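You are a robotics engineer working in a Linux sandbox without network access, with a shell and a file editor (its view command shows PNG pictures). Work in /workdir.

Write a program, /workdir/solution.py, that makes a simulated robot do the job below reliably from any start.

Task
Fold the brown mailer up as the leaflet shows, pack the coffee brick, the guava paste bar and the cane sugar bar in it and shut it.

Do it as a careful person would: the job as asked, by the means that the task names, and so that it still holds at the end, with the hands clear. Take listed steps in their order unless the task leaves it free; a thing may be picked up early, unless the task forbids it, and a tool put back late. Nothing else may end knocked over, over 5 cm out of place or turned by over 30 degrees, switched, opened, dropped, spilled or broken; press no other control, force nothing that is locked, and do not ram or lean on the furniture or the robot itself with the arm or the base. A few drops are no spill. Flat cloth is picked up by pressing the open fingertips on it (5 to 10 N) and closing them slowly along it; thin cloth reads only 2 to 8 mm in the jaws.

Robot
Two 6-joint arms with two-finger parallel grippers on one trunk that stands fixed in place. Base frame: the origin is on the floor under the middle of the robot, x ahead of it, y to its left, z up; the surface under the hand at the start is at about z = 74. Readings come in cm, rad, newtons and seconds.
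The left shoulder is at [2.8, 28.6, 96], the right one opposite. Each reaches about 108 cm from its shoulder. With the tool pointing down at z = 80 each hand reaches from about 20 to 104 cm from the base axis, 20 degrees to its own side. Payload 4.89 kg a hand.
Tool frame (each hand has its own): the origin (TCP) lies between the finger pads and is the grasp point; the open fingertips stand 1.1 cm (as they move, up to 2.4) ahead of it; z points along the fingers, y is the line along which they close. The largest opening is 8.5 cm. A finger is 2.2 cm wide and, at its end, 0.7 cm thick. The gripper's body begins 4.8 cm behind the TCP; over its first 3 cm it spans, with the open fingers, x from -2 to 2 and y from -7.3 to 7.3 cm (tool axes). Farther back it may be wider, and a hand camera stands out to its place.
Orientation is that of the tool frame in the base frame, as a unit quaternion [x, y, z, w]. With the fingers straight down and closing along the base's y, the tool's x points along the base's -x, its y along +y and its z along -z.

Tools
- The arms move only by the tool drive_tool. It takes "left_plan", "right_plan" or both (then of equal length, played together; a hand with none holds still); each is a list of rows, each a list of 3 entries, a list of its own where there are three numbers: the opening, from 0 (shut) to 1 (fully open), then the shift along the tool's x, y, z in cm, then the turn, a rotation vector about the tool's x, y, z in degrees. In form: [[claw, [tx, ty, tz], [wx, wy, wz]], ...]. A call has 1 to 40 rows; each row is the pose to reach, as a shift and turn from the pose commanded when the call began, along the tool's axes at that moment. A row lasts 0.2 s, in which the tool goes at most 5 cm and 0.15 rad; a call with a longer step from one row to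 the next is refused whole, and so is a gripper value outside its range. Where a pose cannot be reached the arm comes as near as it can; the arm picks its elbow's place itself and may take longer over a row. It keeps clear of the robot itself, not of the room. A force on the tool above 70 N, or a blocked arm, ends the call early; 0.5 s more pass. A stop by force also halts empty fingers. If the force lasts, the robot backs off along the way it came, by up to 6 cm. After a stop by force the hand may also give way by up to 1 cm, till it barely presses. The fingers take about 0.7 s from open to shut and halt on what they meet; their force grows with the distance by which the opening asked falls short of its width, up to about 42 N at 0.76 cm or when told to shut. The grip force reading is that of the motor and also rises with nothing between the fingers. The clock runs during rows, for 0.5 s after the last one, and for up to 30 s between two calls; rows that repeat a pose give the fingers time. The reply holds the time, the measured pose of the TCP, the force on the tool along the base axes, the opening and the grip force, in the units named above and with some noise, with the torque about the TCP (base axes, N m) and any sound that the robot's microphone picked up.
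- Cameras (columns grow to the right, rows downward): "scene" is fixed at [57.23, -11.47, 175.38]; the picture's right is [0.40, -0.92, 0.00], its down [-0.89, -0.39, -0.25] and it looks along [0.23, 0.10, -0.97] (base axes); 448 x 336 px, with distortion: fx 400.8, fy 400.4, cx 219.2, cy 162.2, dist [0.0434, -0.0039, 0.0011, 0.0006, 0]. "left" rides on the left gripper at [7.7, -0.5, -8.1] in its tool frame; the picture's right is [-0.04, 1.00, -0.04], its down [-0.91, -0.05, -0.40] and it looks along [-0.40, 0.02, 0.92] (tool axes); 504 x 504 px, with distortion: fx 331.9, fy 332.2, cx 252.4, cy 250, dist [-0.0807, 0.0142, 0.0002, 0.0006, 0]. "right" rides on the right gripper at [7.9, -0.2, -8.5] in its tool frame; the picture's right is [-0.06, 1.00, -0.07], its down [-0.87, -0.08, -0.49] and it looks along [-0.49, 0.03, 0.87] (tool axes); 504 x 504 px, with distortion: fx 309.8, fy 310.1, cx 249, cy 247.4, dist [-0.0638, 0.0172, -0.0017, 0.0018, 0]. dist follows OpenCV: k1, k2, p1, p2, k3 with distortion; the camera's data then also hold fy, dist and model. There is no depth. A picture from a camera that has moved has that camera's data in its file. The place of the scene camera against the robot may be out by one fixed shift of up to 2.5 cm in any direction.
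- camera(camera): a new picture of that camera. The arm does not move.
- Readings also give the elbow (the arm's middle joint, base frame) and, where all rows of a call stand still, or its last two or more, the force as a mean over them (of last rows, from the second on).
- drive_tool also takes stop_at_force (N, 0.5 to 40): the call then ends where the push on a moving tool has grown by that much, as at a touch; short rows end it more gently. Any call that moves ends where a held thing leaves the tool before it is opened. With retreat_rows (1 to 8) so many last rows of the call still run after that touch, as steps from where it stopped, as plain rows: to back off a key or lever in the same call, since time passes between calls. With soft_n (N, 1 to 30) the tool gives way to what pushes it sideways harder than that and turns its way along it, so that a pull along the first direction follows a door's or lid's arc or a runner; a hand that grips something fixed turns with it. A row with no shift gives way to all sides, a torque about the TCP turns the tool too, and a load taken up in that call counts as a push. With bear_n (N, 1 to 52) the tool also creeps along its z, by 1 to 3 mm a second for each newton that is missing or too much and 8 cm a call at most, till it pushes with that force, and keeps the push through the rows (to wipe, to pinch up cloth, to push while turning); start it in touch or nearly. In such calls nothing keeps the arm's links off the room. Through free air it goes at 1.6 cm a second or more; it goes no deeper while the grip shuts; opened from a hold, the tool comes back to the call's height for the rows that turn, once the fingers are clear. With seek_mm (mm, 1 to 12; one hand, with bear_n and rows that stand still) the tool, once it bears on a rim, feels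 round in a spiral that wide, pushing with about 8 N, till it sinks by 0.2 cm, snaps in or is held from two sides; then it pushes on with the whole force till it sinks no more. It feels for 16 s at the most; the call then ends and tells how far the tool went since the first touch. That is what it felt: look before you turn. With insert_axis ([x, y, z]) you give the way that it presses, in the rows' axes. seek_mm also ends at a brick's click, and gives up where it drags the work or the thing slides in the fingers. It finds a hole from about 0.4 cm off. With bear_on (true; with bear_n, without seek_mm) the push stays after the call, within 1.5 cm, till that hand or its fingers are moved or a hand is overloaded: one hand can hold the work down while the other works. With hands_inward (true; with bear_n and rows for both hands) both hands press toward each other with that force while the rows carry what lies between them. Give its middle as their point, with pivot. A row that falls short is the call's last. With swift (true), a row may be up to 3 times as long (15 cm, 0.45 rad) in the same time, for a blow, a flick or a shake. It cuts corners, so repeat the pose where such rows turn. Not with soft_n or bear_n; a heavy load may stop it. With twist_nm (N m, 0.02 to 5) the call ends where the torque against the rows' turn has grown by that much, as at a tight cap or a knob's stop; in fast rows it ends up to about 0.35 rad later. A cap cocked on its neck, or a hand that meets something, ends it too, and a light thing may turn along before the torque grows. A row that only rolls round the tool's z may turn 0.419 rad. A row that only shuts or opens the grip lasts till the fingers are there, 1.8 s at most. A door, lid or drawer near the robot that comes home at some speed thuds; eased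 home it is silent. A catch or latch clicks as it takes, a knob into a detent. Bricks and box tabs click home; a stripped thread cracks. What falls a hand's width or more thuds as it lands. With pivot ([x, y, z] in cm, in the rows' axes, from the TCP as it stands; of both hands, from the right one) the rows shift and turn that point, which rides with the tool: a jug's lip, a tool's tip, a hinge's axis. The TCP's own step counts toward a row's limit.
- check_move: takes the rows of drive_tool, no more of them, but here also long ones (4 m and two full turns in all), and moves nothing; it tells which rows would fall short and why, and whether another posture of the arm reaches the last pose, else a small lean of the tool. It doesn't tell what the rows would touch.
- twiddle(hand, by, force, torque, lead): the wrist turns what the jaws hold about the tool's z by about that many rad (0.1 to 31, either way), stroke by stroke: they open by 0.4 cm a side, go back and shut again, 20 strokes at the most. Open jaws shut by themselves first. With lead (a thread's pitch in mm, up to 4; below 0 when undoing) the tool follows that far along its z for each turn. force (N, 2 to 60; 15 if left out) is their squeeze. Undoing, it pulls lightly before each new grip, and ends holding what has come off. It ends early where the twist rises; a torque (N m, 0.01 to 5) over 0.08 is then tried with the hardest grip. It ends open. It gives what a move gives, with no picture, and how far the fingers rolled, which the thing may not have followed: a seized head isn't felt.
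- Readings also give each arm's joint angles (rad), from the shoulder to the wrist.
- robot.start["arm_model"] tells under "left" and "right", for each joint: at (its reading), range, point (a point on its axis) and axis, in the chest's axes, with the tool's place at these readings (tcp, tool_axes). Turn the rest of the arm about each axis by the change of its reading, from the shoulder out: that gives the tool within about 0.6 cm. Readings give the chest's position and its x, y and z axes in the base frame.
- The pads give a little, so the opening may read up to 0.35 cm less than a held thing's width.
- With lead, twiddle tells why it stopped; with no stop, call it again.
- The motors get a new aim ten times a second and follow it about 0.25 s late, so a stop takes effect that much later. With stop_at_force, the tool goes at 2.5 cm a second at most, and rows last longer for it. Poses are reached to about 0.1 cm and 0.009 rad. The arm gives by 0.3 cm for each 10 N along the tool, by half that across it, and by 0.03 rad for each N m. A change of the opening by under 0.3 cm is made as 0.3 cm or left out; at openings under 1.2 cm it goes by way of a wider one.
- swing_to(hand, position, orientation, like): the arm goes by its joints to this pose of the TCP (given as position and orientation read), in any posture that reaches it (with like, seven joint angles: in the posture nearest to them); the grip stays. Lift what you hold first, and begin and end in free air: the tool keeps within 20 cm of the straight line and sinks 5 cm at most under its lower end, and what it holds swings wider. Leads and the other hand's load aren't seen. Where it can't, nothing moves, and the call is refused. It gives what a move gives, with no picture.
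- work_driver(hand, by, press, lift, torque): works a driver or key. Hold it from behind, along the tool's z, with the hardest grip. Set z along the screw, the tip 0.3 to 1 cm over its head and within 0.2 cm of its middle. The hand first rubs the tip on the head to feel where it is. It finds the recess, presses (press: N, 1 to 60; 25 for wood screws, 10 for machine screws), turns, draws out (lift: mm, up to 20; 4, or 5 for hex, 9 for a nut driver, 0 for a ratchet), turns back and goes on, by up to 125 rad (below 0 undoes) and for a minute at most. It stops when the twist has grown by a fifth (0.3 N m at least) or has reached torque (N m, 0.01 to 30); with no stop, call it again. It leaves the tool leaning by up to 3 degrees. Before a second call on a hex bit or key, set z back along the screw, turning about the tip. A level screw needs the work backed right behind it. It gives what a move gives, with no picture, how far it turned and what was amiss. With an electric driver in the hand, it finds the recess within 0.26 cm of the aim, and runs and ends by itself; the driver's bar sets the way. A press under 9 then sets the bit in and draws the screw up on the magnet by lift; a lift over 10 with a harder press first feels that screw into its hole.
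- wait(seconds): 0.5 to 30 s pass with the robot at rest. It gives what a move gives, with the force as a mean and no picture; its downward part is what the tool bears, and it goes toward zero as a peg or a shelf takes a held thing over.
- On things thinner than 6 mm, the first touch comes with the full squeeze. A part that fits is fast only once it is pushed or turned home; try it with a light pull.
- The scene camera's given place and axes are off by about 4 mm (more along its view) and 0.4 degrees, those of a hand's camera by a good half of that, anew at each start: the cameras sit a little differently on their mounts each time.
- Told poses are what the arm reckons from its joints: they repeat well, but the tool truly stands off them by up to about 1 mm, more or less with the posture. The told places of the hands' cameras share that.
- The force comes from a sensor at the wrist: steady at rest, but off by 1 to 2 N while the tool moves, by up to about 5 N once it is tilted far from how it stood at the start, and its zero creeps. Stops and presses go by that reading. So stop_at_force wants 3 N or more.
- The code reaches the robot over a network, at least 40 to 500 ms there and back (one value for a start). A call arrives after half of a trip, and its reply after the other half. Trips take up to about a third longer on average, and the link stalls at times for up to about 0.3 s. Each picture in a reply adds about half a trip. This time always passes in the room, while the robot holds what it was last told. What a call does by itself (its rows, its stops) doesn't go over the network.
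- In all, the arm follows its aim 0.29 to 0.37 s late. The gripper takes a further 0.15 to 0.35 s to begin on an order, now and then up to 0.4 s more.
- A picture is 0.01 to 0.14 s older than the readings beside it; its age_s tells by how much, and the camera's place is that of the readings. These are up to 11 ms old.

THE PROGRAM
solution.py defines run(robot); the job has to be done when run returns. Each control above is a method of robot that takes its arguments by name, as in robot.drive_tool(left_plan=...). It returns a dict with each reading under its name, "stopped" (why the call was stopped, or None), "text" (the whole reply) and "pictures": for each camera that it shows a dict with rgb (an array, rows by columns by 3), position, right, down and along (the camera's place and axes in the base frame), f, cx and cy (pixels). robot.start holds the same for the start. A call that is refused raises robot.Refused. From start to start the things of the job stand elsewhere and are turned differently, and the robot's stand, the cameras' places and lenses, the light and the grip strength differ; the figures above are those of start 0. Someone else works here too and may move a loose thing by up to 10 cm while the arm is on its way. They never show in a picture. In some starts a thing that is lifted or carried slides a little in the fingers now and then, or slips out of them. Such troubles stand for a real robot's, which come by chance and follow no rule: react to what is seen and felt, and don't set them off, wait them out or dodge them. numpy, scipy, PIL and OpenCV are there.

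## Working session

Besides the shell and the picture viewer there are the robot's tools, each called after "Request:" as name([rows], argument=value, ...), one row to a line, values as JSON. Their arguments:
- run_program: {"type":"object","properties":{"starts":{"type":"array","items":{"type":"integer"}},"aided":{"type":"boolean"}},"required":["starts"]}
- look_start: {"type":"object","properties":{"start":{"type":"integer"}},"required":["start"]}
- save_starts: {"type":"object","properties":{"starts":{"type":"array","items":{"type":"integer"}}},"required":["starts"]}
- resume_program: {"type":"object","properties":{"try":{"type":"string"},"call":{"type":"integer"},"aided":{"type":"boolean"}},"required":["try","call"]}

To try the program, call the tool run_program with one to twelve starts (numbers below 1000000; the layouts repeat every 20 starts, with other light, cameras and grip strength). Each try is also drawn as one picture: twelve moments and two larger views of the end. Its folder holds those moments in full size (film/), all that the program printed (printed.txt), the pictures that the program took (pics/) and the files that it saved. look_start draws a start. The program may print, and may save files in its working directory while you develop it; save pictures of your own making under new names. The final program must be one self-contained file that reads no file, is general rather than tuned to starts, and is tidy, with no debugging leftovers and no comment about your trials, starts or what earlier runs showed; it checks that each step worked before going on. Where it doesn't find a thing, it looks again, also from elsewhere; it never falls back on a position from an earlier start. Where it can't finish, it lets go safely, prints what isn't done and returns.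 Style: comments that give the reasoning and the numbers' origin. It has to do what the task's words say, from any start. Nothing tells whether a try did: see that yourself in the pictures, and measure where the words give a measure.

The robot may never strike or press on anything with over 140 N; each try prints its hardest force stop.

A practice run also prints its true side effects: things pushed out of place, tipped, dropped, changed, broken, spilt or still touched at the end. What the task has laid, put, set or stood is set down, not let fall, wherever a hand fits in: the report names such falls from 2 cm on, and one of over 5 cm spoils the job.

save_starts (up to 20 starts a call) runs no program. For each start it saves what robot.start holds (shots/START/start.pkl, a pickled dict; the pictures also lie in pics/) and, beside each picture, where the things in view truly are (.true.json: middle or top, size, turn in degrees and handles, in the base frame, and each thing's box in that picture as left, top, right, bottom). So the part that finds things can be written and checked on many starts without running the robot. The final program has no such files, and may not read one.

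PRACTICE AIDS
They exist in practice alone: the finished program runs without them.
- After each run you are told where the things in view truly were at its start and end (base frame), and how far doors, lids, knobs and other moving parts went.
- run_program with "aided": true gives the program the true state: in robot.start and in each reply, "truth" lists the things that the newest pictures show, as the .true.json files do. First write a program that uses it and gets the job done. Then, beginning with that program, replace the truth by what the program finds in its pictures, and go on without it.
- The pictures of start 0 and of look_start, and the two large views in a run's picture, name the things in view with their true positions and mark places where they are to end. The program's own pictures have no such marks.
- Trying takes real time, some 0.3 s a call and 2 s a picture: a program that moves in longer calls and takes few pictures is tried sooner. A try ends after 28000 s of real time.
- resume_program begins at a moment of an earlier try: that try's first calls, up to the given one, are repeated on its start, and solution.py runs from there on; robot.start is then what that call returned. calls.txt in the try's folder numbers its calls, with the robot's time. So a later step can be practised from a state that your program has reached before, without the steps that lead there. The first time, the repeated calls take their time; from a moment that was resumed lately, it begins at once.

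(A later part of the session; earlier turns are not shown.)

```bash
cd /workdir && wc -l src/*.py && cat build.sh dryall.sh && cat src/d_job.py
```

```text
  202 src/a_model.py
  227 src/b_arms.py
  457 src/c_eyes.py
  890 src/d_job.py
   88 src/z_dev.py
 1864 total
#!/bin/bash
cd /workdir; cat src/a_model.py src/b_arms.py $(ls src/c_eyes.py 2>/dev/null) src/d_job.py > solution.py
[ -n "$1" ] && { cat src/z_dev.py >> solution.py; echo -e "$1" >> solution.py; }
python -c "import ast;ast.parse(open('solution.py').read())"
#!/bin/bash
cd /workdir; python dry.py 0 1 2 3 4 5 6 7 8 9 > /tmp/a.txt 2>&1 & python dry.py 10 11 12 13 14 15 16 17 18 19 > /tmp/b.txt 2>&1; wait; cat /tmp/a.txt /tmp/b.txt | grep -v "^   t " | cut -c1-170
# ----------------------------------------------------------------------------- the job

CARRY = 4.5     # a lift by this much takes the sagging blank over the gifts
ALOFT = 26      # fingertips this high pass over the upright lid
TRIES = 5       # for each step


class Job:
    def __init__(self, robot):
        # Until the mailer is found, its frame lies in the middle of the arms' reach, at
        # the table's stated height.
        self.mailer = Mailer((68, 0, 74), -90)
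        self.arms = Arms(robot, self.mailer)
        self.eyes = Eyes(robot, self.arms, self.mailer)
        self.folds = self.mailer.folds
        self.gifts, self.widths = {}, {}

    # ------------------------------------------------------------ places to wait and look

    def nearer(self, point):
        return min(self.arms.hands, key=lambda hand: np.linalg.norm(point - SHOULDER[hand.name]))

    def lead(self):
        """The hand that reaches the lid more easily, and the other one."""
        hand = min(self.arms.hands, key=lambda hand: hand.stretch(
            *hand.to_base(vec(8, TUCK_Y, 5), tool(55))))
        return hand, hand.other

    def perch(self, hand):
        """Waypoint beside the box, clear of all flaps, from which the camera sees it.

        On the side of a skew mailer that points away it is swung toward the robot.
        """
        away = hand.frame()[0]
        swing = rz(-np.sign(away[1]) * np.degrees(np.arcsin(max(away[0], 0))))
        return swing @ vec(22, 2, 15), swing @ tool(42, 0 if away[1] > 0 else 179), 0

    def rest(self):
        """Let go of the mailer and wait on the perches."""
        for hand in self.arms.hands:
            self.release(hand)
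        self.arms.go({hand: [self.perch(hand)] for hand in self.arms.hands}, 22)

    def stand_clear(self, x=38, y=42):
        """Hold the hands high at x and y or -y; by default, out of the scene camera's way."""
        paths = {}
        for hand in self.arms.hands:
            self.release(hand)
            tip = hand.aim()[0]
            place = vec(x, y * np.sign(SHOULDER[hand.name][1]), self.mailer.origin[2] + ALOFT)
            paths[hand] = [((*tip[:2], max(tip[2], ALOFT)),),
                           (*hand.from_base(place, rz(-90) @ DOWN), OPEN)]
        self.arms.go(paths, 22)

    def lookouts(self):
        """Views of the whole table: from the scene camera, then twice from the hands."""
        self.stand_clear()
        yield [self.eyes.view('scene')]
        for x, y in ((52, 26), (72, 36)):
            self.stand_clear(x, y)
            yield [self.eyes.view(hand.name) for hand in self.arms.hands]

    def back_out(self):
        """After trouble: draw the working hand back along its fingers, then let go."""
        for hand in sorted(self.arms.hands, key=lambda hand: bool(hand.leave)):
            with contextlib.suppress(Hindered):
                tip, turn = hand.aim()
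                if not hand.leave and tip[2] < ALOFT - 1:
                    if hand.width() > hand.gap + CARD / 2:
                        hand.set_gap(min(hand.width() + 2.5, OPEN))
                    hand.go([(tip - 8 * turn[:, 2],)], 8)
                self.release(hand)
        with contextlib.suppress(Hindered):
            self.stand_clear()

    # ------------------------------------------------------------------ finding the blank

    def find_mailer(self):
        if not any(map(self.eyes.find_mailer, self.lookouts())):
            raise Hindered('the mailer was not found')

    def note_gifts(self, views):
        """Note where the gifts lie, so that the mailer is not moved onto them."""
        for name in GIFTS:
            gift = self.eyes.find_gift(views, name, self.mailer.origin, 45)
            if gift:
                self.gifts[name] = gift

    def room(self, mailer, back):
        return min((mailer.room(gift.outline(), back) for gift in self.gifts.values()), default=np.inf)

    def survey(self):
        """Find the blank. Each hand then looks twice, half a turn apart, which tells
        the error of its camera's mount from the place of the blank."""
        self.find_mailer()
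        hands, scene, views = self.arms.hands, self.eyes.view('scene'), []
        home = 0 if self.mailer.faces_robot() else 180
        for stations in ([((22, 3, 24), tool(0, home)), ((14, 3, 20), tool(10, 90))],
                         [((20, 3, 21), tool(5, home)), ((18, 3, 21), tool(20, -90))]):
            self.arms.go(dict.fromkeys(hands, stations), 22, dwell=1)
            views += [self.eyes.view(hand.name) for hand in hands]
        self.eyes.calibrate(scene, views)
        self.note_gifts([scene, *views[2:]])
        self.rest()

    def take_stock(self):
        """After trouble the mailer may stand elsewhere, and its walls may have moved."""
        if self.eyes.card:
            self.find_mailer()
            self.rest()
            self.eyes.look({name: self.folds[name] for name in ('front', 'back', 'lid')})

    # ------------------------------------------------------------------------ the holders

    def release(self, hand):
        leave, hand.leave = hand.leave, None
        if leave:
            leave(hand)

    def press(self, hand, height, force, slant=0):
        """Hold the mailer down with fingertips that should come to rest at that height."""
        hand.leave = self.leave_press
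        hand.bear(force, slant)
        if abs(hand.tip()[2] - height) > 0.4:   # the cameras give the table's height to 0.25 cm
            raise Hindered('the holding fingers did not come down on the card')

    def hold_base(self, hand):
        """Pin the middle of the base, with the hand clear of the rising walls.

        The press is slanted, since the arm by itself also pushes away from the robot.
        """
        y, z, turn, slant = ((0, 0.65, rz(-4) @ tool(40, 22), 16) if self.mailer.faces_robot()
                             else (-2, 1.05, rz(-10) @ tool(50, -90), -12))
        self.release(hand)
        hand.go([((13, y - 1, 14), turn, 0), ((3.5, y, 4),)], 20)
        hand.go([((1.5, y, 1.4),)], 8)
        self.press(hand, z, 38, slant)
        self.eyes.look()
        if np.hypot(*hand.tip()[:2] - (1.5, y)) > 2:
            raise Hindered('the blank moved before it was held')

    def hold_flap(self, hand):
        """Pin a side flap with both fingers, out of the way of the lid and its wings.

        They stand at its very edges, to keep it from turning. But a finger is 1.4 cm
        thick just above its tip, so it moves in where a gift lies against that edge.
        """
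        def inset(side):
            edge = hand.to_base(vec(18, 5.3 * side, 0), DOWN)[0]
            return 0.8 * any(gift.distance(edge) < 2.4 for gift in self.gifts.values())

        y, gap = (inset(-1) - inset(1)) / 2, 7.65 - inset(-1) - inset(1)
        self.release(hand)
        hand.go([((20, y, 10), tool(20, 90), gap), ((17.6, y, 4),)], 20)
        hand.go([((17.6, y, 1),)], 5)
        self.press(hand, 0.6, 25)   # open fingers curl in from about 22 N each

    def tipping(self, holder, pivot, swing):
        """Waypoints that roll the held mailer about a point on the table."""
        (tip, turn), pivot = holder.aim(), vec(*pivot, 0)
        free = vec(*tip[:2], holder.tip()[2])
        return [(tip, turn)] + [(pivot + rot(swing * part) @ (free - pivot), rot(swing * part) @ turn)
                                for part in np.linspace(0, 1, 8)]

    def leave_press(self, hand):
        hand.lift_off()
        tip, turn = hand.aim()
        hand.go([(tip - 12 * turn[:, 2],), self.perch(hand)], 20)

    def hold_front(self, hand, deep):
        """Grip the upright front wall and press the box lightly on the table.

        The deep grip is the firmer one; the shallow one clears a packed box.
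        """
        if hand.leave:
            return
        self.release(hand.other)
        self.eyes.look()
        x, z, lean, gap = (3.5, 3.0, 15, 4.2) if deep else (2.8, 4.4, 8, 2.2)
        top = spot(self.folds, 'front', x, FRONT_END)[1]
        hand.go([((14, -11, 12), tool(lean, 90), gap), ((x + 1, -8, 9),),
                 ((x + lean / 15, top, 8),)], 20)
        hand.go([((x, -WALL_Y, z),)], 8)
        hand.leave = self.leave_front
        self.pinch_card(hand, 'front wall')
        hand.shift(-0.4 * UP)   # about 9 N, through the give of the arm
        self.folds['front'] = 90

    def leave_front(self, hand):
        x = hand.aim()[0][0]
        hand.set_gap(2.2)
        hand.go([((x + 0.5, -WALL_Y, 8.5),), ((x + 1, -9, 9.5),), ((16, -11, 13),),
                 self.perch(hand)], 20)

    def hanging(self, twist, height):
        """Waypoint that holds the mailer up by its lid, tilted back against the base's sag."""
        return spot({'back': 90}, 'tuck', 0, 24.5) + height * UP, tool(0, twist, -height)

    def grip_lid(self, hand, twist):
        top = spot(self.folds, 'tuck', 0, 24.5)
        hand.go([(top + vec(17, 0, 7), tool(0, twist), OPEN), (top + 6 * UP,)], 22)
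        hand.go([(top,), self.hanging(twist, 0)], 10)
        hand.leave = self.leave_lid
        self.pinch_card(hand, 'lid')

    def leave_lid(self, hand):
        hand.set_gap(OPEN)
        hand.shift(7 * UP)
        hand.go([((21, 0, 26), DOWN)], 22)

    def pinch_card(self, hand, what):
        hand.set_gap(0)
        if not CARD / 2 < hand.width() < CARD * 2.5:
            raise Hindered(f'the fingers did not get hold of the {what}')

    # ---------------------------------------------------------------- front and back walls

    def crease_front(self):
        """Lift the front wall off the table by its edge and break its crease.

        No finger gets under flat card. The open fingertips stand on the table, push on
        the edge and rock back on their heels, which carries it up by friction till it
        lies on top of them. They rock slowly: a quick turn of the wrist takes the tips
        off their path by more than the 0.3 cm that the push is made of.
        """
        if self.folds['front'] > 35:
            return
        holder, worker = self.lead()
        self.hold_base(holder)
        y = FRONT_END - 1.6
        worker.go([((16, -11, 14), DOWN, 7.2), ((6, y - 3, 9),), ((0, y, 5),), ((0, y, 2.5),)], 20)
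        worker.go([((0, y, 0.3),)], 8)

        def edge(angle):
            # The card's edge first meets the tips' rounded corner 14 degrees under its middle.
            roll = min(3.2 * angle, 35)
            depth = np.interp(angle, (10, 65, 100), (0, 0.6, 1.4))
            point = spot({'front': angle}, 'front', 0, FRONT_END + depth, 0.1)
            turn = tool(pitch=roll + max(angle - 60, 0) * 0.4)
            return point + turn @ vec(0.7, 0, 0.4) + rx(roll - 14) @ vec(0, -0.4, 0), turn

        # An edge that is already off the table simply rides on the fingers.
        preload, angles = vec(0, 0.4, -0.1), [*sweep(12, 27, 3), *sweep(30, 90, 5), *sweep(80, 50, 10)]
        if self.folds['front'] < 12:
            self.nestle(worker)
            preload, angles = worker.aim()[0] - edge(0)[0], [*sweep(0.3, 11, 0.6), *angles]
        worker.go([(point + preload, turn) for point, turn in map(edge, angles)], 8)
        worker.go([((0, -13, 4.5),), ((3, -13, 10),), ((16, -11, 14),)])
        self.rest()
        self.eyes.look({'front': 46})
        if self.folds['front'] < 35:
            raise Hindered('the front wall did not come up')

    def nestle(self, hand):
        """Feel into the corner: 3 N down on the table and 19 N against the card's edge."""
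        zero = hand.force()
        for _ in range(16):
            force, tip = hand.force() - zero, hand.aim()[0]
            down = force[2]
            push = -force[1] - 0.4 * max(down, 0)   # less the friction on the table
            room = tip[2] + 0.3                     # the table may end before the card does
            if (room < 0.01 or down > 1) and down < 7 and abs(push - 19) < 3:
                return
            sink = min(np.clip((3 - down) * 0.03 + 0.1 * (down < 0.7), -0.15, 0.2), room)
            on = np.clip((19 - push) * 0.014 + 0.2 * (push < 1.5), -0.1, 0.4)
            hand.shift(vec(0, on if room < 0.01 or down > 0.7 else 0, -sink))
        raise Hindered('the fingers found no purchase on the front edge')

    def fork(self, angle, aside=(0, 0, 0), shut=0.0):
        """Waypoint with the tuck flap's side edge lying on the lower of the open fingers.

        With the lid past upright the fingers can shut and stand up behind it.
        """
        lean, twist = (52, 0) if self.mailer.faces_robot() else (50, 179)
        turn, gap = tool(lean + (20 - lean) * shut), OPEN * (1 - shut)
        edge = spot({'back': angle}, 'tuck', 7.75, 23.4, -CARD / 2)
        tip = edge + turn @ vec(-1.1, gap / 2, 2.3) + shut * vec(-1.5, 1.65, 0) + aside
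        return tip, turn @ rz(-twist), gap

    def draw_near(self, holder):
        """Slide a far blank, by its held front wall, till the other hand reaches the lid.

        The base lies 12 cm or more from the table's edge, so it may come 6.5 cm nearer.
        """
        worker = holder.other
        tip, axes = worker.to_base(*self.fork(13)[:2])

        def cost(way):
            room = self.room(Mailer(self.mailer.origin + way, self.mailer.yaw), TUCK_Y)
            return 3 * max(0, worker.stretch(tip + way, axes) + 1) + np.linalg.norm(way) - min(room, 0)

        way = min((vec(x, y, 0) for x in sweep(0, -6.5, 0.5) for y in range(-6, 7)), key=cost)
        if worker.stretch(tip, axes) > -0.5:
            holder.shift(way @ holder.frame(), 5)
            self.mailer.origin += way

    def reach_under_lid(self, worker):
        """Get a finger under the flat lid by tipping the blank by its sprung front wall.

        Gripped beyond its middle, the blank rests on the holder's side by its own weight.
        It rolls about the line from that side flap's corner toward that wing's corner.
        """
        holder = worker.other
        grip, turn = spot(self.folds, 'front', -4.5, -8.0), tool(8, 90, 90 - self.folds['front'])
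        holder.go([((14, -12, 14), turn, 3.6), ((0, -14, 11),), (grip - 6 * turn[:, 2],)], 20)
        holder.go([(grip,)], 8)
        holder.leave = self.leave_sprung_front
        self.pinch_card(holder, 'front wall')
        self.draw_near(holder)
        tipping = self.tipping(holder, (FLAP_END, 4.55), rz(26) @ vec(0, 17, 0))
        self.arms.go({holder: tipping, worker: [self.fork(13, (12, -3, 11.5))]}, 20)
< truncated lines 325-585 >
...le the other backs the outer wall."""
        def at(bend, spread=1.0):
            top = np.interp(bend, (62, 140, 150, 180), (52, 130, 130, 60))
            point = spot({'outer+': 90, 'top+': top, 'inner+': bend - top}, 'inner+',
                         INNER_X + 4.5, -1, -CARD / 2)
            lean = np.interp(bend, (90, 170), (20, 0))
            gap = spread * min(6, (9.5 - point[0]) / cosd(lean) + max(0, 90 - bend) / 20)
            return point + ry(lean) @ vec(gap / 2, 0, 0), tool(lean, 0, 5), gap

        worker.go([at(62, spread) for spread in sweep(0, 1, 0.12)], 5)
        worker.go([at(bend) for bend in (*sweep(62, 150, 3.5), *sweep(152, 180, 1.5))], 5)
        worker.set_gap(0.25)
        pinched = worker.width()
        worker.set_gap(3.4)
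        worker.go([((9, -1.3, 8.5),)], 10)
        if not 0.6 < pinched < 1.3:     # three layers of card
            raise Hindered('the side wall did not close up double')

    def seat_tab(self, worker):
        """Press on the inner side of the double wall's top, with about 15 N, to seat the tab."""
        worker.set_gap(0)
        worker.go([((8.4, -1, 7.3), tool(pitch=5))], 10)
        worker.go([((8.4, -1, 5.65),)], 1.5)
        worker.go([((8.4, -1, 7),), ((9, -1, 9.5),)], 6)
        worker.go([((15, -2, 12),), self.perch(worker)], 20)

    def fold_side(self, worker):
        self.hold_front(worker.other, deep=True)
        self.eyes.look({'back': self.folds['back']})
        self.set_back(worker)
        clicks = self.arms.clicks
        self.lift_flap(worker)
        self.roll_flap(worker)
        self.seat_tab(worker)
        for panel, angle in (('outer', 90), ('top', 95), ('inner', 85),
                             ('front ear', 90), ('back ear', 90)):
            self.folds[worker.own(panel)] = angle
        self.folds['back'] = 89
        self.eyes.look()
        if self.arms.clicks == clicks:
            raise Hindered('the tab did not click into its slot')

    # ---------------------------------------------------------------------------- packing

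    def approach(self, hand, gift):
        """Heading and pitch of a hand that is to grip a gift's long sides."""
        outward = gift.foot - SHOULDER[hand.name]
        bearing = np.degrees(np.arctan2(outward[1], outward[0]))
        heading = bearing + wrap(gift.yaw - bearing, 180) - 90
        # The camera stands out by 8 cm: turn it away from the lid and its wings.
        if off_lid(*self.mailer.from_base(gift.foot - 8 * rz(heading)[:, 1])[:2]) < 3.8:
            heading += 180
        # A far gift is reached by pitching the wrist toward the arm.
        for pitch in range(6, 31, 3):
            if hand.stretch(gift.foot + 4 * UP, rz(heading) @ tool(pitch=pitch)) < 0:
                break
        return heading, pitch

    def close_in(self, hand, gift):
        """Bring the open fingers right over a gift, looking twice on the way down.

        The first look measures it. The second, too near to show it whole, tells whether
        someone has moved it meanwhile; then the hand begins again from above. Gives the
        gift, or None if it has gone, and the hand's pitch.
        """
        def over(height):
            return (*hand.from_base(gift.foot + height * UP, rz(heading) @ tool(pitch=pitch)),
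                    OPEN if height > 5 else gift.width + 1.5)

        for _ in range(TRIES):
            heading, pitch = self.approach(hand, gift)
            path = [((*hand.aim()[0][:2], ALOFT),), over(ALOFT)]
            for height, speed, leeway in ((11, 22, 3), (3, 12, 1.2)):
                hand.go(path + [over(height)], speed, dwell=1)
                aimed = gift
                gift = self.eyes.find_gift([self.eyes.view(hand.name)], gift.name, gift.foot, 14)
                if not gift:
                    return None, pitch
                turned = wrap(gift.yaw - aimed.yaw, 180)
                along, across, _ = (gift.foot - aimed.foot) @ aimed.axes
                if max(abs(along), 2 * abs(across), abs(turned) / 10) > leeway:
                    break
                heading, path = heading + turned, []
            else:
                return aimed, pitch
        return None, pitch

    def make_room(self, hand, gift):
        """Slide the box away from a gift that lies too near it for the open hand."""
        x, y, _ = hand.from_base(gift.foot, DOWN)[0]
        if min(off_walls(x, y), off_lid(x, y)) > 6.5:
            return
        way = next((way for way in range(12) if min(off_walls(x + way, y), off_lid(x + way, y)) > 8), 12)
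        self.rest()
        self.hold_front(hand.other, deep=False)
        hand.other.shift(vec(0, 0, 0.4))
        hand.other.shift(vec(way, 0, 0), 5)
        self.mailer.origin = hand.other.to_base(vec(way, 0, 0), DOWN)[0]
        self.rest()
        self.eyes.look()
        self.stand_clear()

    def nudge(self, hand, gift):
        """Push a gift along its length, away from the table's edges, so that it lies free."""
        inward = self.mailer.origin - gift.foot + (50, 0, 0)
        along = gift.axes[:, 0] * np.sign(gift.axes[:, 0] @ inward) @ hand.frame()
        start = hand.from_base(gift.foot, DOWN)[0] - along * (gift.size[0] / 2 + 2.2)
        hand.go([((*hand.aim()[0][:2], 6),), (start + 6 * UP, None, 1.6)], dwell=3)
        hand.go([(start + 0.4 * UP,)], stop_at_force=5)
        hand.shift(0.3 * UP)
        hand.shift(along * 8, stop_at_force=12)

    def pack(self, name, end):
        """Find a gift and lay it in the box, at the end given by its sign or in the middle."""
        for views in self.lookouts():
            gift = self.eyes.find_gift(views, name, self.mailer.origin, 60)
            if not gift:
                continue
            x, y, _ = self.mailer.from_base(gift.foot)
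            if not off_walls(x, y):
                if end in self.widths:      # it slipped out over the box, and is in
                    return
                continue
            hand = max(self.arms.hands, key=lambda hand: hand.side * x)
            self.make_room(hand, gift)
            gift, pitch = self.close_in(hand, gift)
            if gift:
                self.carry_in(hand, gift, pitch, end)
                return
        raise Hindered(f'the {name} was not found')

    def carry_in(self, hand, gift, pitch, end):
        """Take the gift under the hand, carry it low to the box and set it down in there.

        At the ends it goes in aslant, since the knuckles need room above the side wall.
        The middle one ends with the fingertips on its neighbours, 1 cm over the floor.
        """
        height = 0.6 if end else 0.8
        (x, y, _), turn = hand.aim()
        way = [((x, y, 4), turn), ((max(x, 25), min(y, 22), 4), turn), ((25, 2, 4), tool(pitch=pitch)),
               ((19, -2, 9.5), tool(pitch=pitch))]

        def held():
            # Rounded edges make a gift look 0 to 0.3 cm narrower than the fingers find it.
            return abs(hand.width() - gift.width - 0.15) < 0.4

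        def check():
            if not held():
                raise Hindered(f'the {gift.name} is not between the fingers')

        def carry(path, speed=15, **options):
            touched = hand.go(path, speed, **options)
            check()
            return touched

        def put_back(_):
            if held():
                hand.go([((*hand.aim()[0][:2], 9.5),), *way[::-1]])
                hand.go([((x, y, height),)], stop_at_force=5)
                hand.set_gap(gift.width + 1.5)

        if hand.go([((x, y, height),)], stop_at_force=6) and hand.tip()[2] > height + 0.3:
            self.nudge(hand, gift)
            raise Hindered(f'a finger came down on something beside the {gift.name}')
        hand.leave = put_back
        hand.set_gap(gift.width - 0.5)
        check()
        carry(way[:1], 8)
        carry(way[1:3], 18)
        width = self.widths[end] = hand.width()

        # Allow for how it sits now, in case it has slid in the fingers.
        tip = hand.tip()
        place = dict(zip('xyz', hand.to_base(tip - height * UP, turn)[0]), yaw=self.mailer.yaw + 90)
        seen = self.eyes.held_gift(hand, Gift({**gift.state, **place}))
        tipped = np.clip(seen.state['slope'], -10 - pitch, 30 - pitch) * (abs(seen.state['slope']) > 5)
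        grip = rx(tipped) @ (tip - hand.from_base(seen.foot, turn)[0]) * (0, 1, 1)
        self.eyes.look()

        end *= hand.side
        slant = ry(-20 * end)
        if end:
            goal = vec(end * (7.0 - width), 0.35, 0.4) + slant @ (grip + (end * width / 2, 0, 0))
        else:
            middle = hand.side * (self.widths[-1] - self.widths[1]) / 2
            goal = vec(middle, 0.35 + grip[1], 2.2)
        carry([way[3], ((end * 2, grip[1], 9.5), slant @ tool(pitch=pitch + tipped))], 14)
        if carry([(goal + slant @ UP * 2,), (goal,)], stop_at_force=5) and hand.tip()[2] > 5:
            raise Hindered(f'the {gift.name} caught on the rim')
        hand.leave = None
        hand.set_gap(width + 0.5)
        hand.go([((end * 2, -0.5, 9),), ((20, -3, 12), DOWN)])

    # ---------------------------------------------------------------------------- the lid

    def fold_tuck(self):
        """Break the tuck flap's crease by gripping the flap and tipping it forward."""
        worker = self.lead()[1]
        self.rest()
        self.hold_front(worker.other, deep=False)
        turn = tool(35, -90)

        def at(angle, back=0.0):
            return (spot({'back': 89.5, 'tuck': angle}, 'tuck', 5, 24)
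                    - back * rx(angle) @ turn[:, 2], rx(angle) @ turn)

        worker.go([(at(0, 8)[0] + vec(10, -2, 0), turn, 6), at(0, 6)], 20)
        worker.go([at(0)], 12)
        self.pinch_card(worker, 'tuck flap')
        # Beyond 85 degrees the wrist would come down on the table.
        worker.go([at(angle) for angle in sweep(5, 85, 5)])
        worker.go([at(angle) for angle in sweep(80, 40, 5)])
        worker.set_gap(3.4)
        worker.go([at(40, 7), ((22, -3, 20),), self.perch(worker)], 20)
        self.eyes.look({'tuck': 40})
        if self.folds['tuck'] < 25:
            raise Hindered('the tuck flap did not stay bent')

    def fold_wing(self):
        """Sweep a wing right round onto the lid, so that it stays a little past square."""
        worker = min(self.arms.hands, key=lambda hand: (self.folds[hand.own('wing')] > 85, bool(hand.leave)))
        self.hold_front(worker.other, deep=False)

        def at(angle, aside=(0, 0, 0), lid=0):
            part = np.interp(angle, (90, 170), (0, 1))
            turn = rx(15 * part) @ rz(-20 * part) @ tool(62)
            tip = contact({'back': 89.5, 'lid': lid, 'wing+': angle}, 'wing+', 12.3, 16.8, turn)[0]
            return tip + aside, turn, 0

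        worker.go([at(-25, (7, 0, 2))], 20)
        worker.go([*map(at, sweep(-25, 175, 10)), at(175, lid=-4)], 10, dwell=10)
        worker.go([*map(at, sweep(165, 70, 10)), at(70, (10, -2, 2)), self.perch(worker)], 20)
        self.eyes.look({worker.own('wing'): 95})
        if self.folds[worker.own('wing')] < 85:
            raise Hindered('a wing did not stay in')

    def shut_lid(self):
        """Fold the lid down with the tuck flap kept in, then press it home.

        The open jaws straddle the corner between the two: one finger holds the flap
        in at 118 degrees, so that its edge passes inside the front wall, while the
        other drives the lid.
        """
        worker, holder = self.lead()
        self.rest()
        self.eyes.look()
        holder.go([((16, -1, 11), tool(22, 90), 5.1), ((9.75, -1, 7.7),)], 12)
        self.press(holder, 6.55, 22)

        def straddle(lid, tuck, gap=None):
            folds = {'back': 89.5, 'lid': lid, 'tuck': tuck}
            pitch = np.interp(lid, (0, 68), (-15, 15))
            across, out = rx(pitch)[:, 1], -frames(folds)['lid'][0][:, 2]
            point = spot(folds, 'tuck', 2, TUCK_Y + np.interp(lid, (20, 60), (4, 3)), -CARD / 2)
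            if gap is None:
                gap = (spot(folds, 'lid', 0, 20, -CARD / 2) - point) @ out / (across @ out)
            return point + across * gap / 2, tool(20, 90, pitch), gap

        tip, turn, gap = straddle(0, 40, 5.5)
        worker.go([((20, 0, 26), turn, gap), (tip + 5 * UP,)], 20)
        worker.go([straddle(0, tuck, 5.9 - tuck / 100) for tuck in sweep(40, 118, 4)], 6)
        worker.go([straddle(lid, np.interp(lid, (54, 66), (118, 110)))
                   for lid in sweep(0, 66, 2)], 6)

        def on_lid(lid, gap):
            point = spot({'back': 89.5, 'lid': lid}, 'lid', 2, LID_Y + 5.2 + (lid - 66) / 8,
                         -CARD / 2)
            return point - rx(15)[:, 1] * gap / 2, None, gap

        # The front wall now holds the flap, so the front finger opens past that wall.
        worker.go([on_lid(66, gap) for gap in sweep(worker.gap, OPEN, 0.5)]
                  + [on_lid(lid, OPEN) for lid in sweep(68, 86, 2)], 6)
        worker.shift(-2 * UP, 2, stop_at_force=8)
        worker.shift(3 * UP, 4)
        worker.go([((10, -4, 14),), self.perch(worker)], 20)
        self.rest()
        self.eyes.look({'lid': 91, 'tuck': 89})
        if self.folds['lid'] < 86:
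            raise Hindered('the lid did not stay shut')

    # ------------------------------------------------------------------------- the order

    def steps(self):
        """What the leaflet shows, in its order: (what it does, method, arguments)."""
        left, right = self.arms.hands
        return [('finding the mailer', self.survey),
                ('back wall', self.raise_back),
                ('front wall', self.turn_round),
                ('front wall', self.raise_front),
                *(('ears', self.fold_ear, hand, wall) for hand in (right, left) for wall in ('back', 'front')),
                *(('side walls', self.fold_side, hand) for hand in (left, right)),
                *((f'packing the {name}', self.pack, name, end) for name, end in zip(GIFTS, (-1, 1, 0))),
                ('tuck flap', self.fold_tuck),
                ('first wing', self.fold_wing),
                ('second wing', self.fold_wing),
                ('shutting the lid', self.shut_lid)]

    def attempt(self, step, *arguments):
        """Do a step; after trouble, let go, look afresh and try again. True if it worked."""
        for number in range(TRIES):
            try:
                if number:
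                    self.take_stock()
                step(*arguments)
                return True
            except Hindered as trouble:
                print(f'Trouble: {trouble}.')
                self.back_out()
        return False


def run(robot):
    job = Job(robot)
    steps = job.steps()
    for number, (_, *step) in enumerate(steps):
        if not job.attempt(*step):
            print('Not done: ' + ', '.join(dict.fromkeys(what for what, *_ in steps[number:])) + '.')
            return
    print('The mailer is folded, packed and shut.')
```

```bash
cd /workdir && sed -n 322,590p src/d_job.py
```

```text
    def reach_under_overhang(self, worker):
        """Get a finger under a flat lid that points at the robot, beyond the table's edge.

        Where the finger meets the table instead, the blank is pushed out that much farther.
        """
        for _ in range(3):
            self.hold_base(worker.other)
            way = [self.fork(-5, aside) for aside in ((8, 0, 16), (0, 6, 7), (0, 6, 0), (0, 0, 0))]
            worker.go(way[:2], 20)
            if not worker.go(way[2:], stop_at_force=7):
                return
            missing = worker.tip()[1] - way[3][0][1]
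            worker.go([(worker.aim()[0] + vec(0, 6 - missing, 0.3),), *way[1::-1]], 10)
            self.rest()
            self.slide_blank(missing + 1)
        raise Hindered('there was no room for a finger under the lid')

    def slide_blank(self, distance):
        """Push the flat blank toward its lid, with a fingertip behind each side flap."""
        hands = self.arms.hands
        self.arms.go(dict.fromkeys(hands, [((20, -6.5, 10), tool(10, 90), 0),
                                           ((19, -6.5, 2.5),)]), 20)
        for hand in hands:
            hand.go([((19, -6.5, -0.5),)], 2, stop_at_force=3)
        self.arms.go({hand: [(hand.aim()[0] + vec(0, distance + 1, 0),)] for hand in hands}, 5)
        self.arms.go({hand: [(hand.aim()[0] + vec(0, -0.5, 1),), (hand.aim()[0] + 10 * UP,)]
                      for hand in hands}, 10)
        self.rest()
        self.mailer.origin = self.mailer.to_base(vec(0, distance, 0))
        self.eyes.look()

    def overbend(self, hand, wall, peak, goal):
        """Press a wall on to the peak angle, where the fingertips are at the goal.

        From 138 degrees its ears meet the side flaps and have to be bent back, which
        takes some 30 N. Slanted by 20 degrees, that push slips neither on the wall nor
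        the blank on the table. The ears give way slowly, so the hand eases off again.
        """
        inward, zero = (-1 if wall == 'back' else 1), hand.force()
        normal, held = frames({wall: peak})[wall][0][:, 2], 0
        for _ in range(20):
            short, (_, across, down) = (goal - hand.tip()) @ normal, hand.force() - zero
            held += short < 0.08
            if held > 2:
                return
            sink = np.clip(1.3 * short, -0.3, 0.5 if down < 36 else 0)
            steer = np.clip((tand(20) * down + inward * across) * 0.025, -0.3, 0.3)
            hand.shift(vec(0, inward * (0.5 * sink + steer), -sink), 4, dwell=4 * (down > 15))

    def crease_back(self, worker):
        """Raise the flat lid with the base pinned, as the fresh crease breaks only so.

        The lid is left resting on the finger, for the holder to get out of its way.
        """
        if self.mailer.faces_robot():
            self.crease_front()
            self.reach_under_lid(worker)
            self.hold_base(worker.other)
        else:
            self.reach_under_overhang(worker)
        first = 13 if self.mailer.faces_robot() else 0
        worker.go([self.fork(angle) for angle in (*sweep(first, 85, 5), *sweep(78, 42, 7))])
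        self.release(worker.other)
        self.eyes.look({'back': 40})
        if self.folds['back'] < 30:
            raise Hindered('the lid did not come up')

    def raise_back(self, peak=159):
        worker, holder = self.lead()
        if self.folds['back'] < 12:
            self.crease_back(worker)
            self.hold_flap(holder)
            first = 45
        else:
            self.hold_flap(holder)
            first = max(self.folds['back'] - 10, 9)
            worker.go([self.fork(first, aside) for aside in ((12, 0, 8), (6, 0, 1), (0, 0, 0))])

        def on_wall(angle):
            return contact({'back': angle}, 'back', 0, 10.7, turn)

        # The long lever raises the wall; then the finger slides down onto the wall
        # itself, since the lid's crease would break before the ears gave way.
        turn = tool(0, 90, -15)
        slide = [contact({'back': 125, 'lid': 3}, 'lid', 4, 21, turn),
                 contact({'back': 128, 'lid': 3}, 'lid', 0, 12, turn), on_wall(134)]
        worker.go([self.fork(angle) for angle in sweep(first, 95, 5)])
        self.eyes.look({'back': 92})
        if self.folds['back'] < 80:
            raise Hindered('the lid slipped off the finger')
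        worker.go([self.fork(angle, shut=(angle - 95) / 30) for angle in sweep(98, 125, 3)])
        self.folds.update({'back': 95, 'back ear+': -38, 'back ear-': -38})
        worker.go(slide, 10)
        self.overbend(worker, 'back', peak, on_wall(peak)[0])
        worker.go([on_wall(150), on_wall(142), *slide[::-1],
                   *(self.fork(angle, shut=1) for angle in sweep(125, 80, 7)),
                   self.fork(80, (14, 0, 0), 1), self.perch(worker)])
        self.eyes.look({'back': 95})
        if self.folds['back'] < 78:
            raise Hindered('the back wall does not stand')

    def raise_front(self, peak=158):
        holder, worker = self.lead()

        def at(angle):
            pitch = np.interp(angle, (70, 130), (45, 8))
            return contact({'front': angle}, 'front', 0, -10.4, tool(pitch=pitch), 7.2,
                           off=1.2 * tand(max(0, 90 - pitch - angle)))

        self.rest()
        self.eyes.look({'front': self.folds['front']})
        self.crease_front()
        self.hold_flap(holder)
        worker.go([((16, -11, 14), DOWN, 7.2), ((3, -16, 9), tool(pitch=35)),
                   ((0, -15, 3.2), tool(pitch=45))], 22)
        worker.go([at(angle) for angle in sweep(30, 134, 8)], 12)
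        self.overbend(worker, 'front', peak, at(peak)[0])
        worker.go([*map(at, sweep(150, 70, 10)), ((3, -13, 9),), ((16, -11, 14),),
                   self.perch(worker)], 20)
        self.rest()
        self.folds.update({'front ear+': -35, 'front ear-': -35})
        self.eyes.look({'front': 92, 'back': self.folds['back']})
        if self.folds['front'] < 74:
            raise Hindered('the front wall does not stand')

    def strain(self, mailer):
        """How far the wings' sweep, the farthest move to come, would be out of reach."""
        return max(hand.stretch(mailer.to_base(vec(15 * side, 7, 12)), rz(mailer.yaw) @ tool(62 * side))
                   for hand, side in ((self.arms.right, 1), (self.arms.left, -1)))

    def good_place(self):
        """The nearest place, front toward the robot, that is in reach and clear of the gifts.

        The base lies 12 cm or more from the table's edge, so it may come 3 cm nearer.
        """
        first = wrap(self.mailer.yaw + 90, 180) - 90

        def cost(place):
            return (10 * max(0, 1.5 - self.room(place, 14)) + 2 * max(0, self.strain(place) + 1)
                    + np.linalg.norm(place.origin - self.mailer.origin) / 4
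                    + abs(place.yaw - first) / 60 + abs(place.yaw + 90) / 40)

        return min((Mailer(self.mailer.origin + (x, y, 0), yaw) for x in (-3, 0, 3)
                    for y in range(-10, 11, 2) for yaw in range(-115, -60, 5)), key=cost)

    def turn_round(self):
        """Carry the mailer by its upright lid to a place where both hands can work on it.

        It turns about the middle of its base, just high enough to pass over the gifts,
        and keeps a little to the near side because the leaflet stands behind.
        """
        if self.mailer.faces_robot() and self.strain(self.mailer) < 2:
            return
        self.rest()
        self.eyes.look({'back': self.folds['back']})
        self.note_gifts(next(self.lookouts()))
        place, hand = self.good_place(), self.nearer(self.mailer.origin)
        angle = wrap(place.yaw - self.mailer.yaw)
        swing = angle * hand.side
        way, near = (place.origin - self.mailer.origin) @ hand.frame(), -hand.frame()[0]
        twist = 90 if self.mailer.faces_robot() else 90 * np.sign(swing)

        def carried(part, height=CARRY):
            tip, turn = self.hanging(twist, height)
            shift = way * part + near * abs(angle) / 60 * sind(180 * part)
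            return rz(swing * part) @ tip + shift, rz(swing * part) @ turn

        self.grip_lid(hand, twist)
        hand.go([carried(0)], 6)
        stages = sweep(0, 1, 50 / max(abs(angle), 50))
        for first, last in zip(stages, stages[1:]):
            hand.go([carried(part) for part in np.linspace(first, last, 9)])
            if hand.width() < CARD / 2:
                raise Hindered('the mailer slipped from the fingers')
        hand.go([carried(1, 0)], 6)
        self.mailer.origin, self.mailer.yaw = place.origin, place.yaw
        self.rest()
        self.eyes.look({'back': 88})

    # ------------------------------------------------------------------ ears and side walls

    def fold_ear(self, worker, wall):
        """Sweep an ear far in.

        The push is low and rises a little on the way: if it tipped the ear's wall
        inward, the ear's corner would dip into the slot in the base and catch there.
        """
        self.hold_front(worker.other, deep=True)
        sign, ear = (1 if wall == 'back' else -1), wall + ' ear'

        def at(angle, aside=(0, 0, 0)):
            # At the back the hand pitches forward to pass under the lid's wing.
            turn = tool(np.interp(angle, (40, 80), (50, 45)), 0,
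                        np.interp(angle, (-20, 40), (0, 15)) * (sign > 0))
            height = np.interp(angle, (10, 55, 115, 165), (2.2, 1.1, 1.8, 1.3))
            tip = contact({'front': 90, 'back': 88, ear + '+': angle}, ear + '+', 12.7,
                          sign * (WALL_Y + height), turn)[0]
            return tip + vec(*aside) * (1, sign, 1), turn, 0

        worker.go([at(-45, (9, 2, 7)), at(-45, (3, 2, 2.5))], 20)
        worker.go([at(-45, (-1.2, 1.9, 0)), *map(at, sweep(-40, 165, 10))], 8, dwell=1)
        worker.go([*map(at, sweep(155, 60, 10)), at(60, (6, 0, 5.5)), self.perch(worker)], 20)
        self.eyes.look({worker.own(ear): 85, 'back': self.folds['back']})
        if self.folds[worker.own(ear)] < 65:
            raise Hindered(f'a {ear} did not stay in')

    def set_back(self, worker):
        """Stand the back wall at 87 degrees, where the friction of its crease keeps it.

        Further in, the wing is in the side flap's way; further out, the ear is.
        """
        if 84.5 < self.folds['back'] < 90.5:
            return
        now, goal = (spot({'back': angle}, 'tuck', 5, 24.5) for angle in (self.folds['back'], 87))
        worker.go([(now + vec(14, -3, 5), tool(35, -90), OPEN), (now + vec(3.5, 0, 5),)], 20)
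        worker.go([(now,), (goal,)], 12)
        worker.set_gap(0.5)
        worker.set_gap(6)
        worker.go([(goal + vec(3.5, 0, 5),), (goal + vec(15, -3, 5),), self.perch(worker)], 20)
        self.eyes.look({'back': 87})

    def lift_flap(self, worker):
        """Raise the outer wall and bend the rest of the flap in over it.

        The holder tips the box so that a finger gets under the flap. Pushed from
        there, the creases break from the base outward. That order matters: if the inner
        crease gives before the top one, the tab ends too high to reach its slot. So the
        finger then pushes only 2 cm beyond them, which loads the top one a third more.
        """
        holder = worker.other
        far = FLAP_END if self.folds[holder.own('outer')] < 20 else SIDE_X
        tipping = self.tipping(holder, (far, 0), vec(0, np.degrees(5.2 / (FLAP_END + far)), 0))

        def at(outer, bend, lever, twist=-90):
            lean = np.interp(outer, (25, 70), (55, 20))
            inner = min(bend / 2, 10)
            return contact({'outer+': outer, 'top+': bend - inner, 'inner+': inner}, 'inner+',
                           INNER_X + lever, -1, tool(lean, twist, 5),
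                           off=2 * tand(max(0, 90 - lean - outer - bend)))

        self.arms.go({holder: tipping,
                      worker: [((28, -1, 8), tool(55, -90, 5), 0), ((25.5, -1, 3.6),)]}, 20)
        worker.go([((23, -1, 2.7),), ((20.5, -1, 2),)], 8)
        holder.go(tipping[::-1], 8)
        worker.go([at(outer, 8, np.interp(outer, (55, 85), (4.5, 2))) for outer in sweep(20, 90, 5)]
                  + [at(90, bend, 2) for bend in sweep(12, 62, 5)], 10)
        worker.go([at(90, 62, 2 + 2.5 * part, -90 + 90 * part) for part in sweep(0, 1, 0.08)], 8)

    def roll_flap(self, worker):
        """Roll the inner wall down with one finger while the other backs the outer wall."""
        def at(bend, spread=1.0):
            top = np.interp(bend, (62, 140, 150, 180), (52, 130, 130, 60))
            point = spot({'outer+': 90, 'top+': top, 'inner+': bend - top}, 'inner+',
                         INNER_X + 4.5, -1, -CARD / 2)
            lean = np.interp(bend, (90, 170), (20, 0))
            gap = spread * min(6, (9.5 - point[0]) / cosd(lean) + max(0, 90 - bend) / 20)
            return point + ry(lean) @ vec(gap / 2, 0, 0), tool(lean, 0, 5), gap

        worker.go([at(62, spread) for spread in sweep(0, 1, 0.12)], 5)
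        worker.go([at(bend) for bend in (*sweep(62, 150, 3.5), *sweep(152, 180, 1.5))], 5)
        worker.set_gap(0.25)
        pinched = worker.width()
        worker.set_gap(3.4)
        worker.go([((9, -1.3, 8.5),)], 10)
        if not 0.6 < pinched < 1.3:     # three layers of card
            raise Hindered('the side wall did not close up double')

    def seat_tab(self, worker):
```

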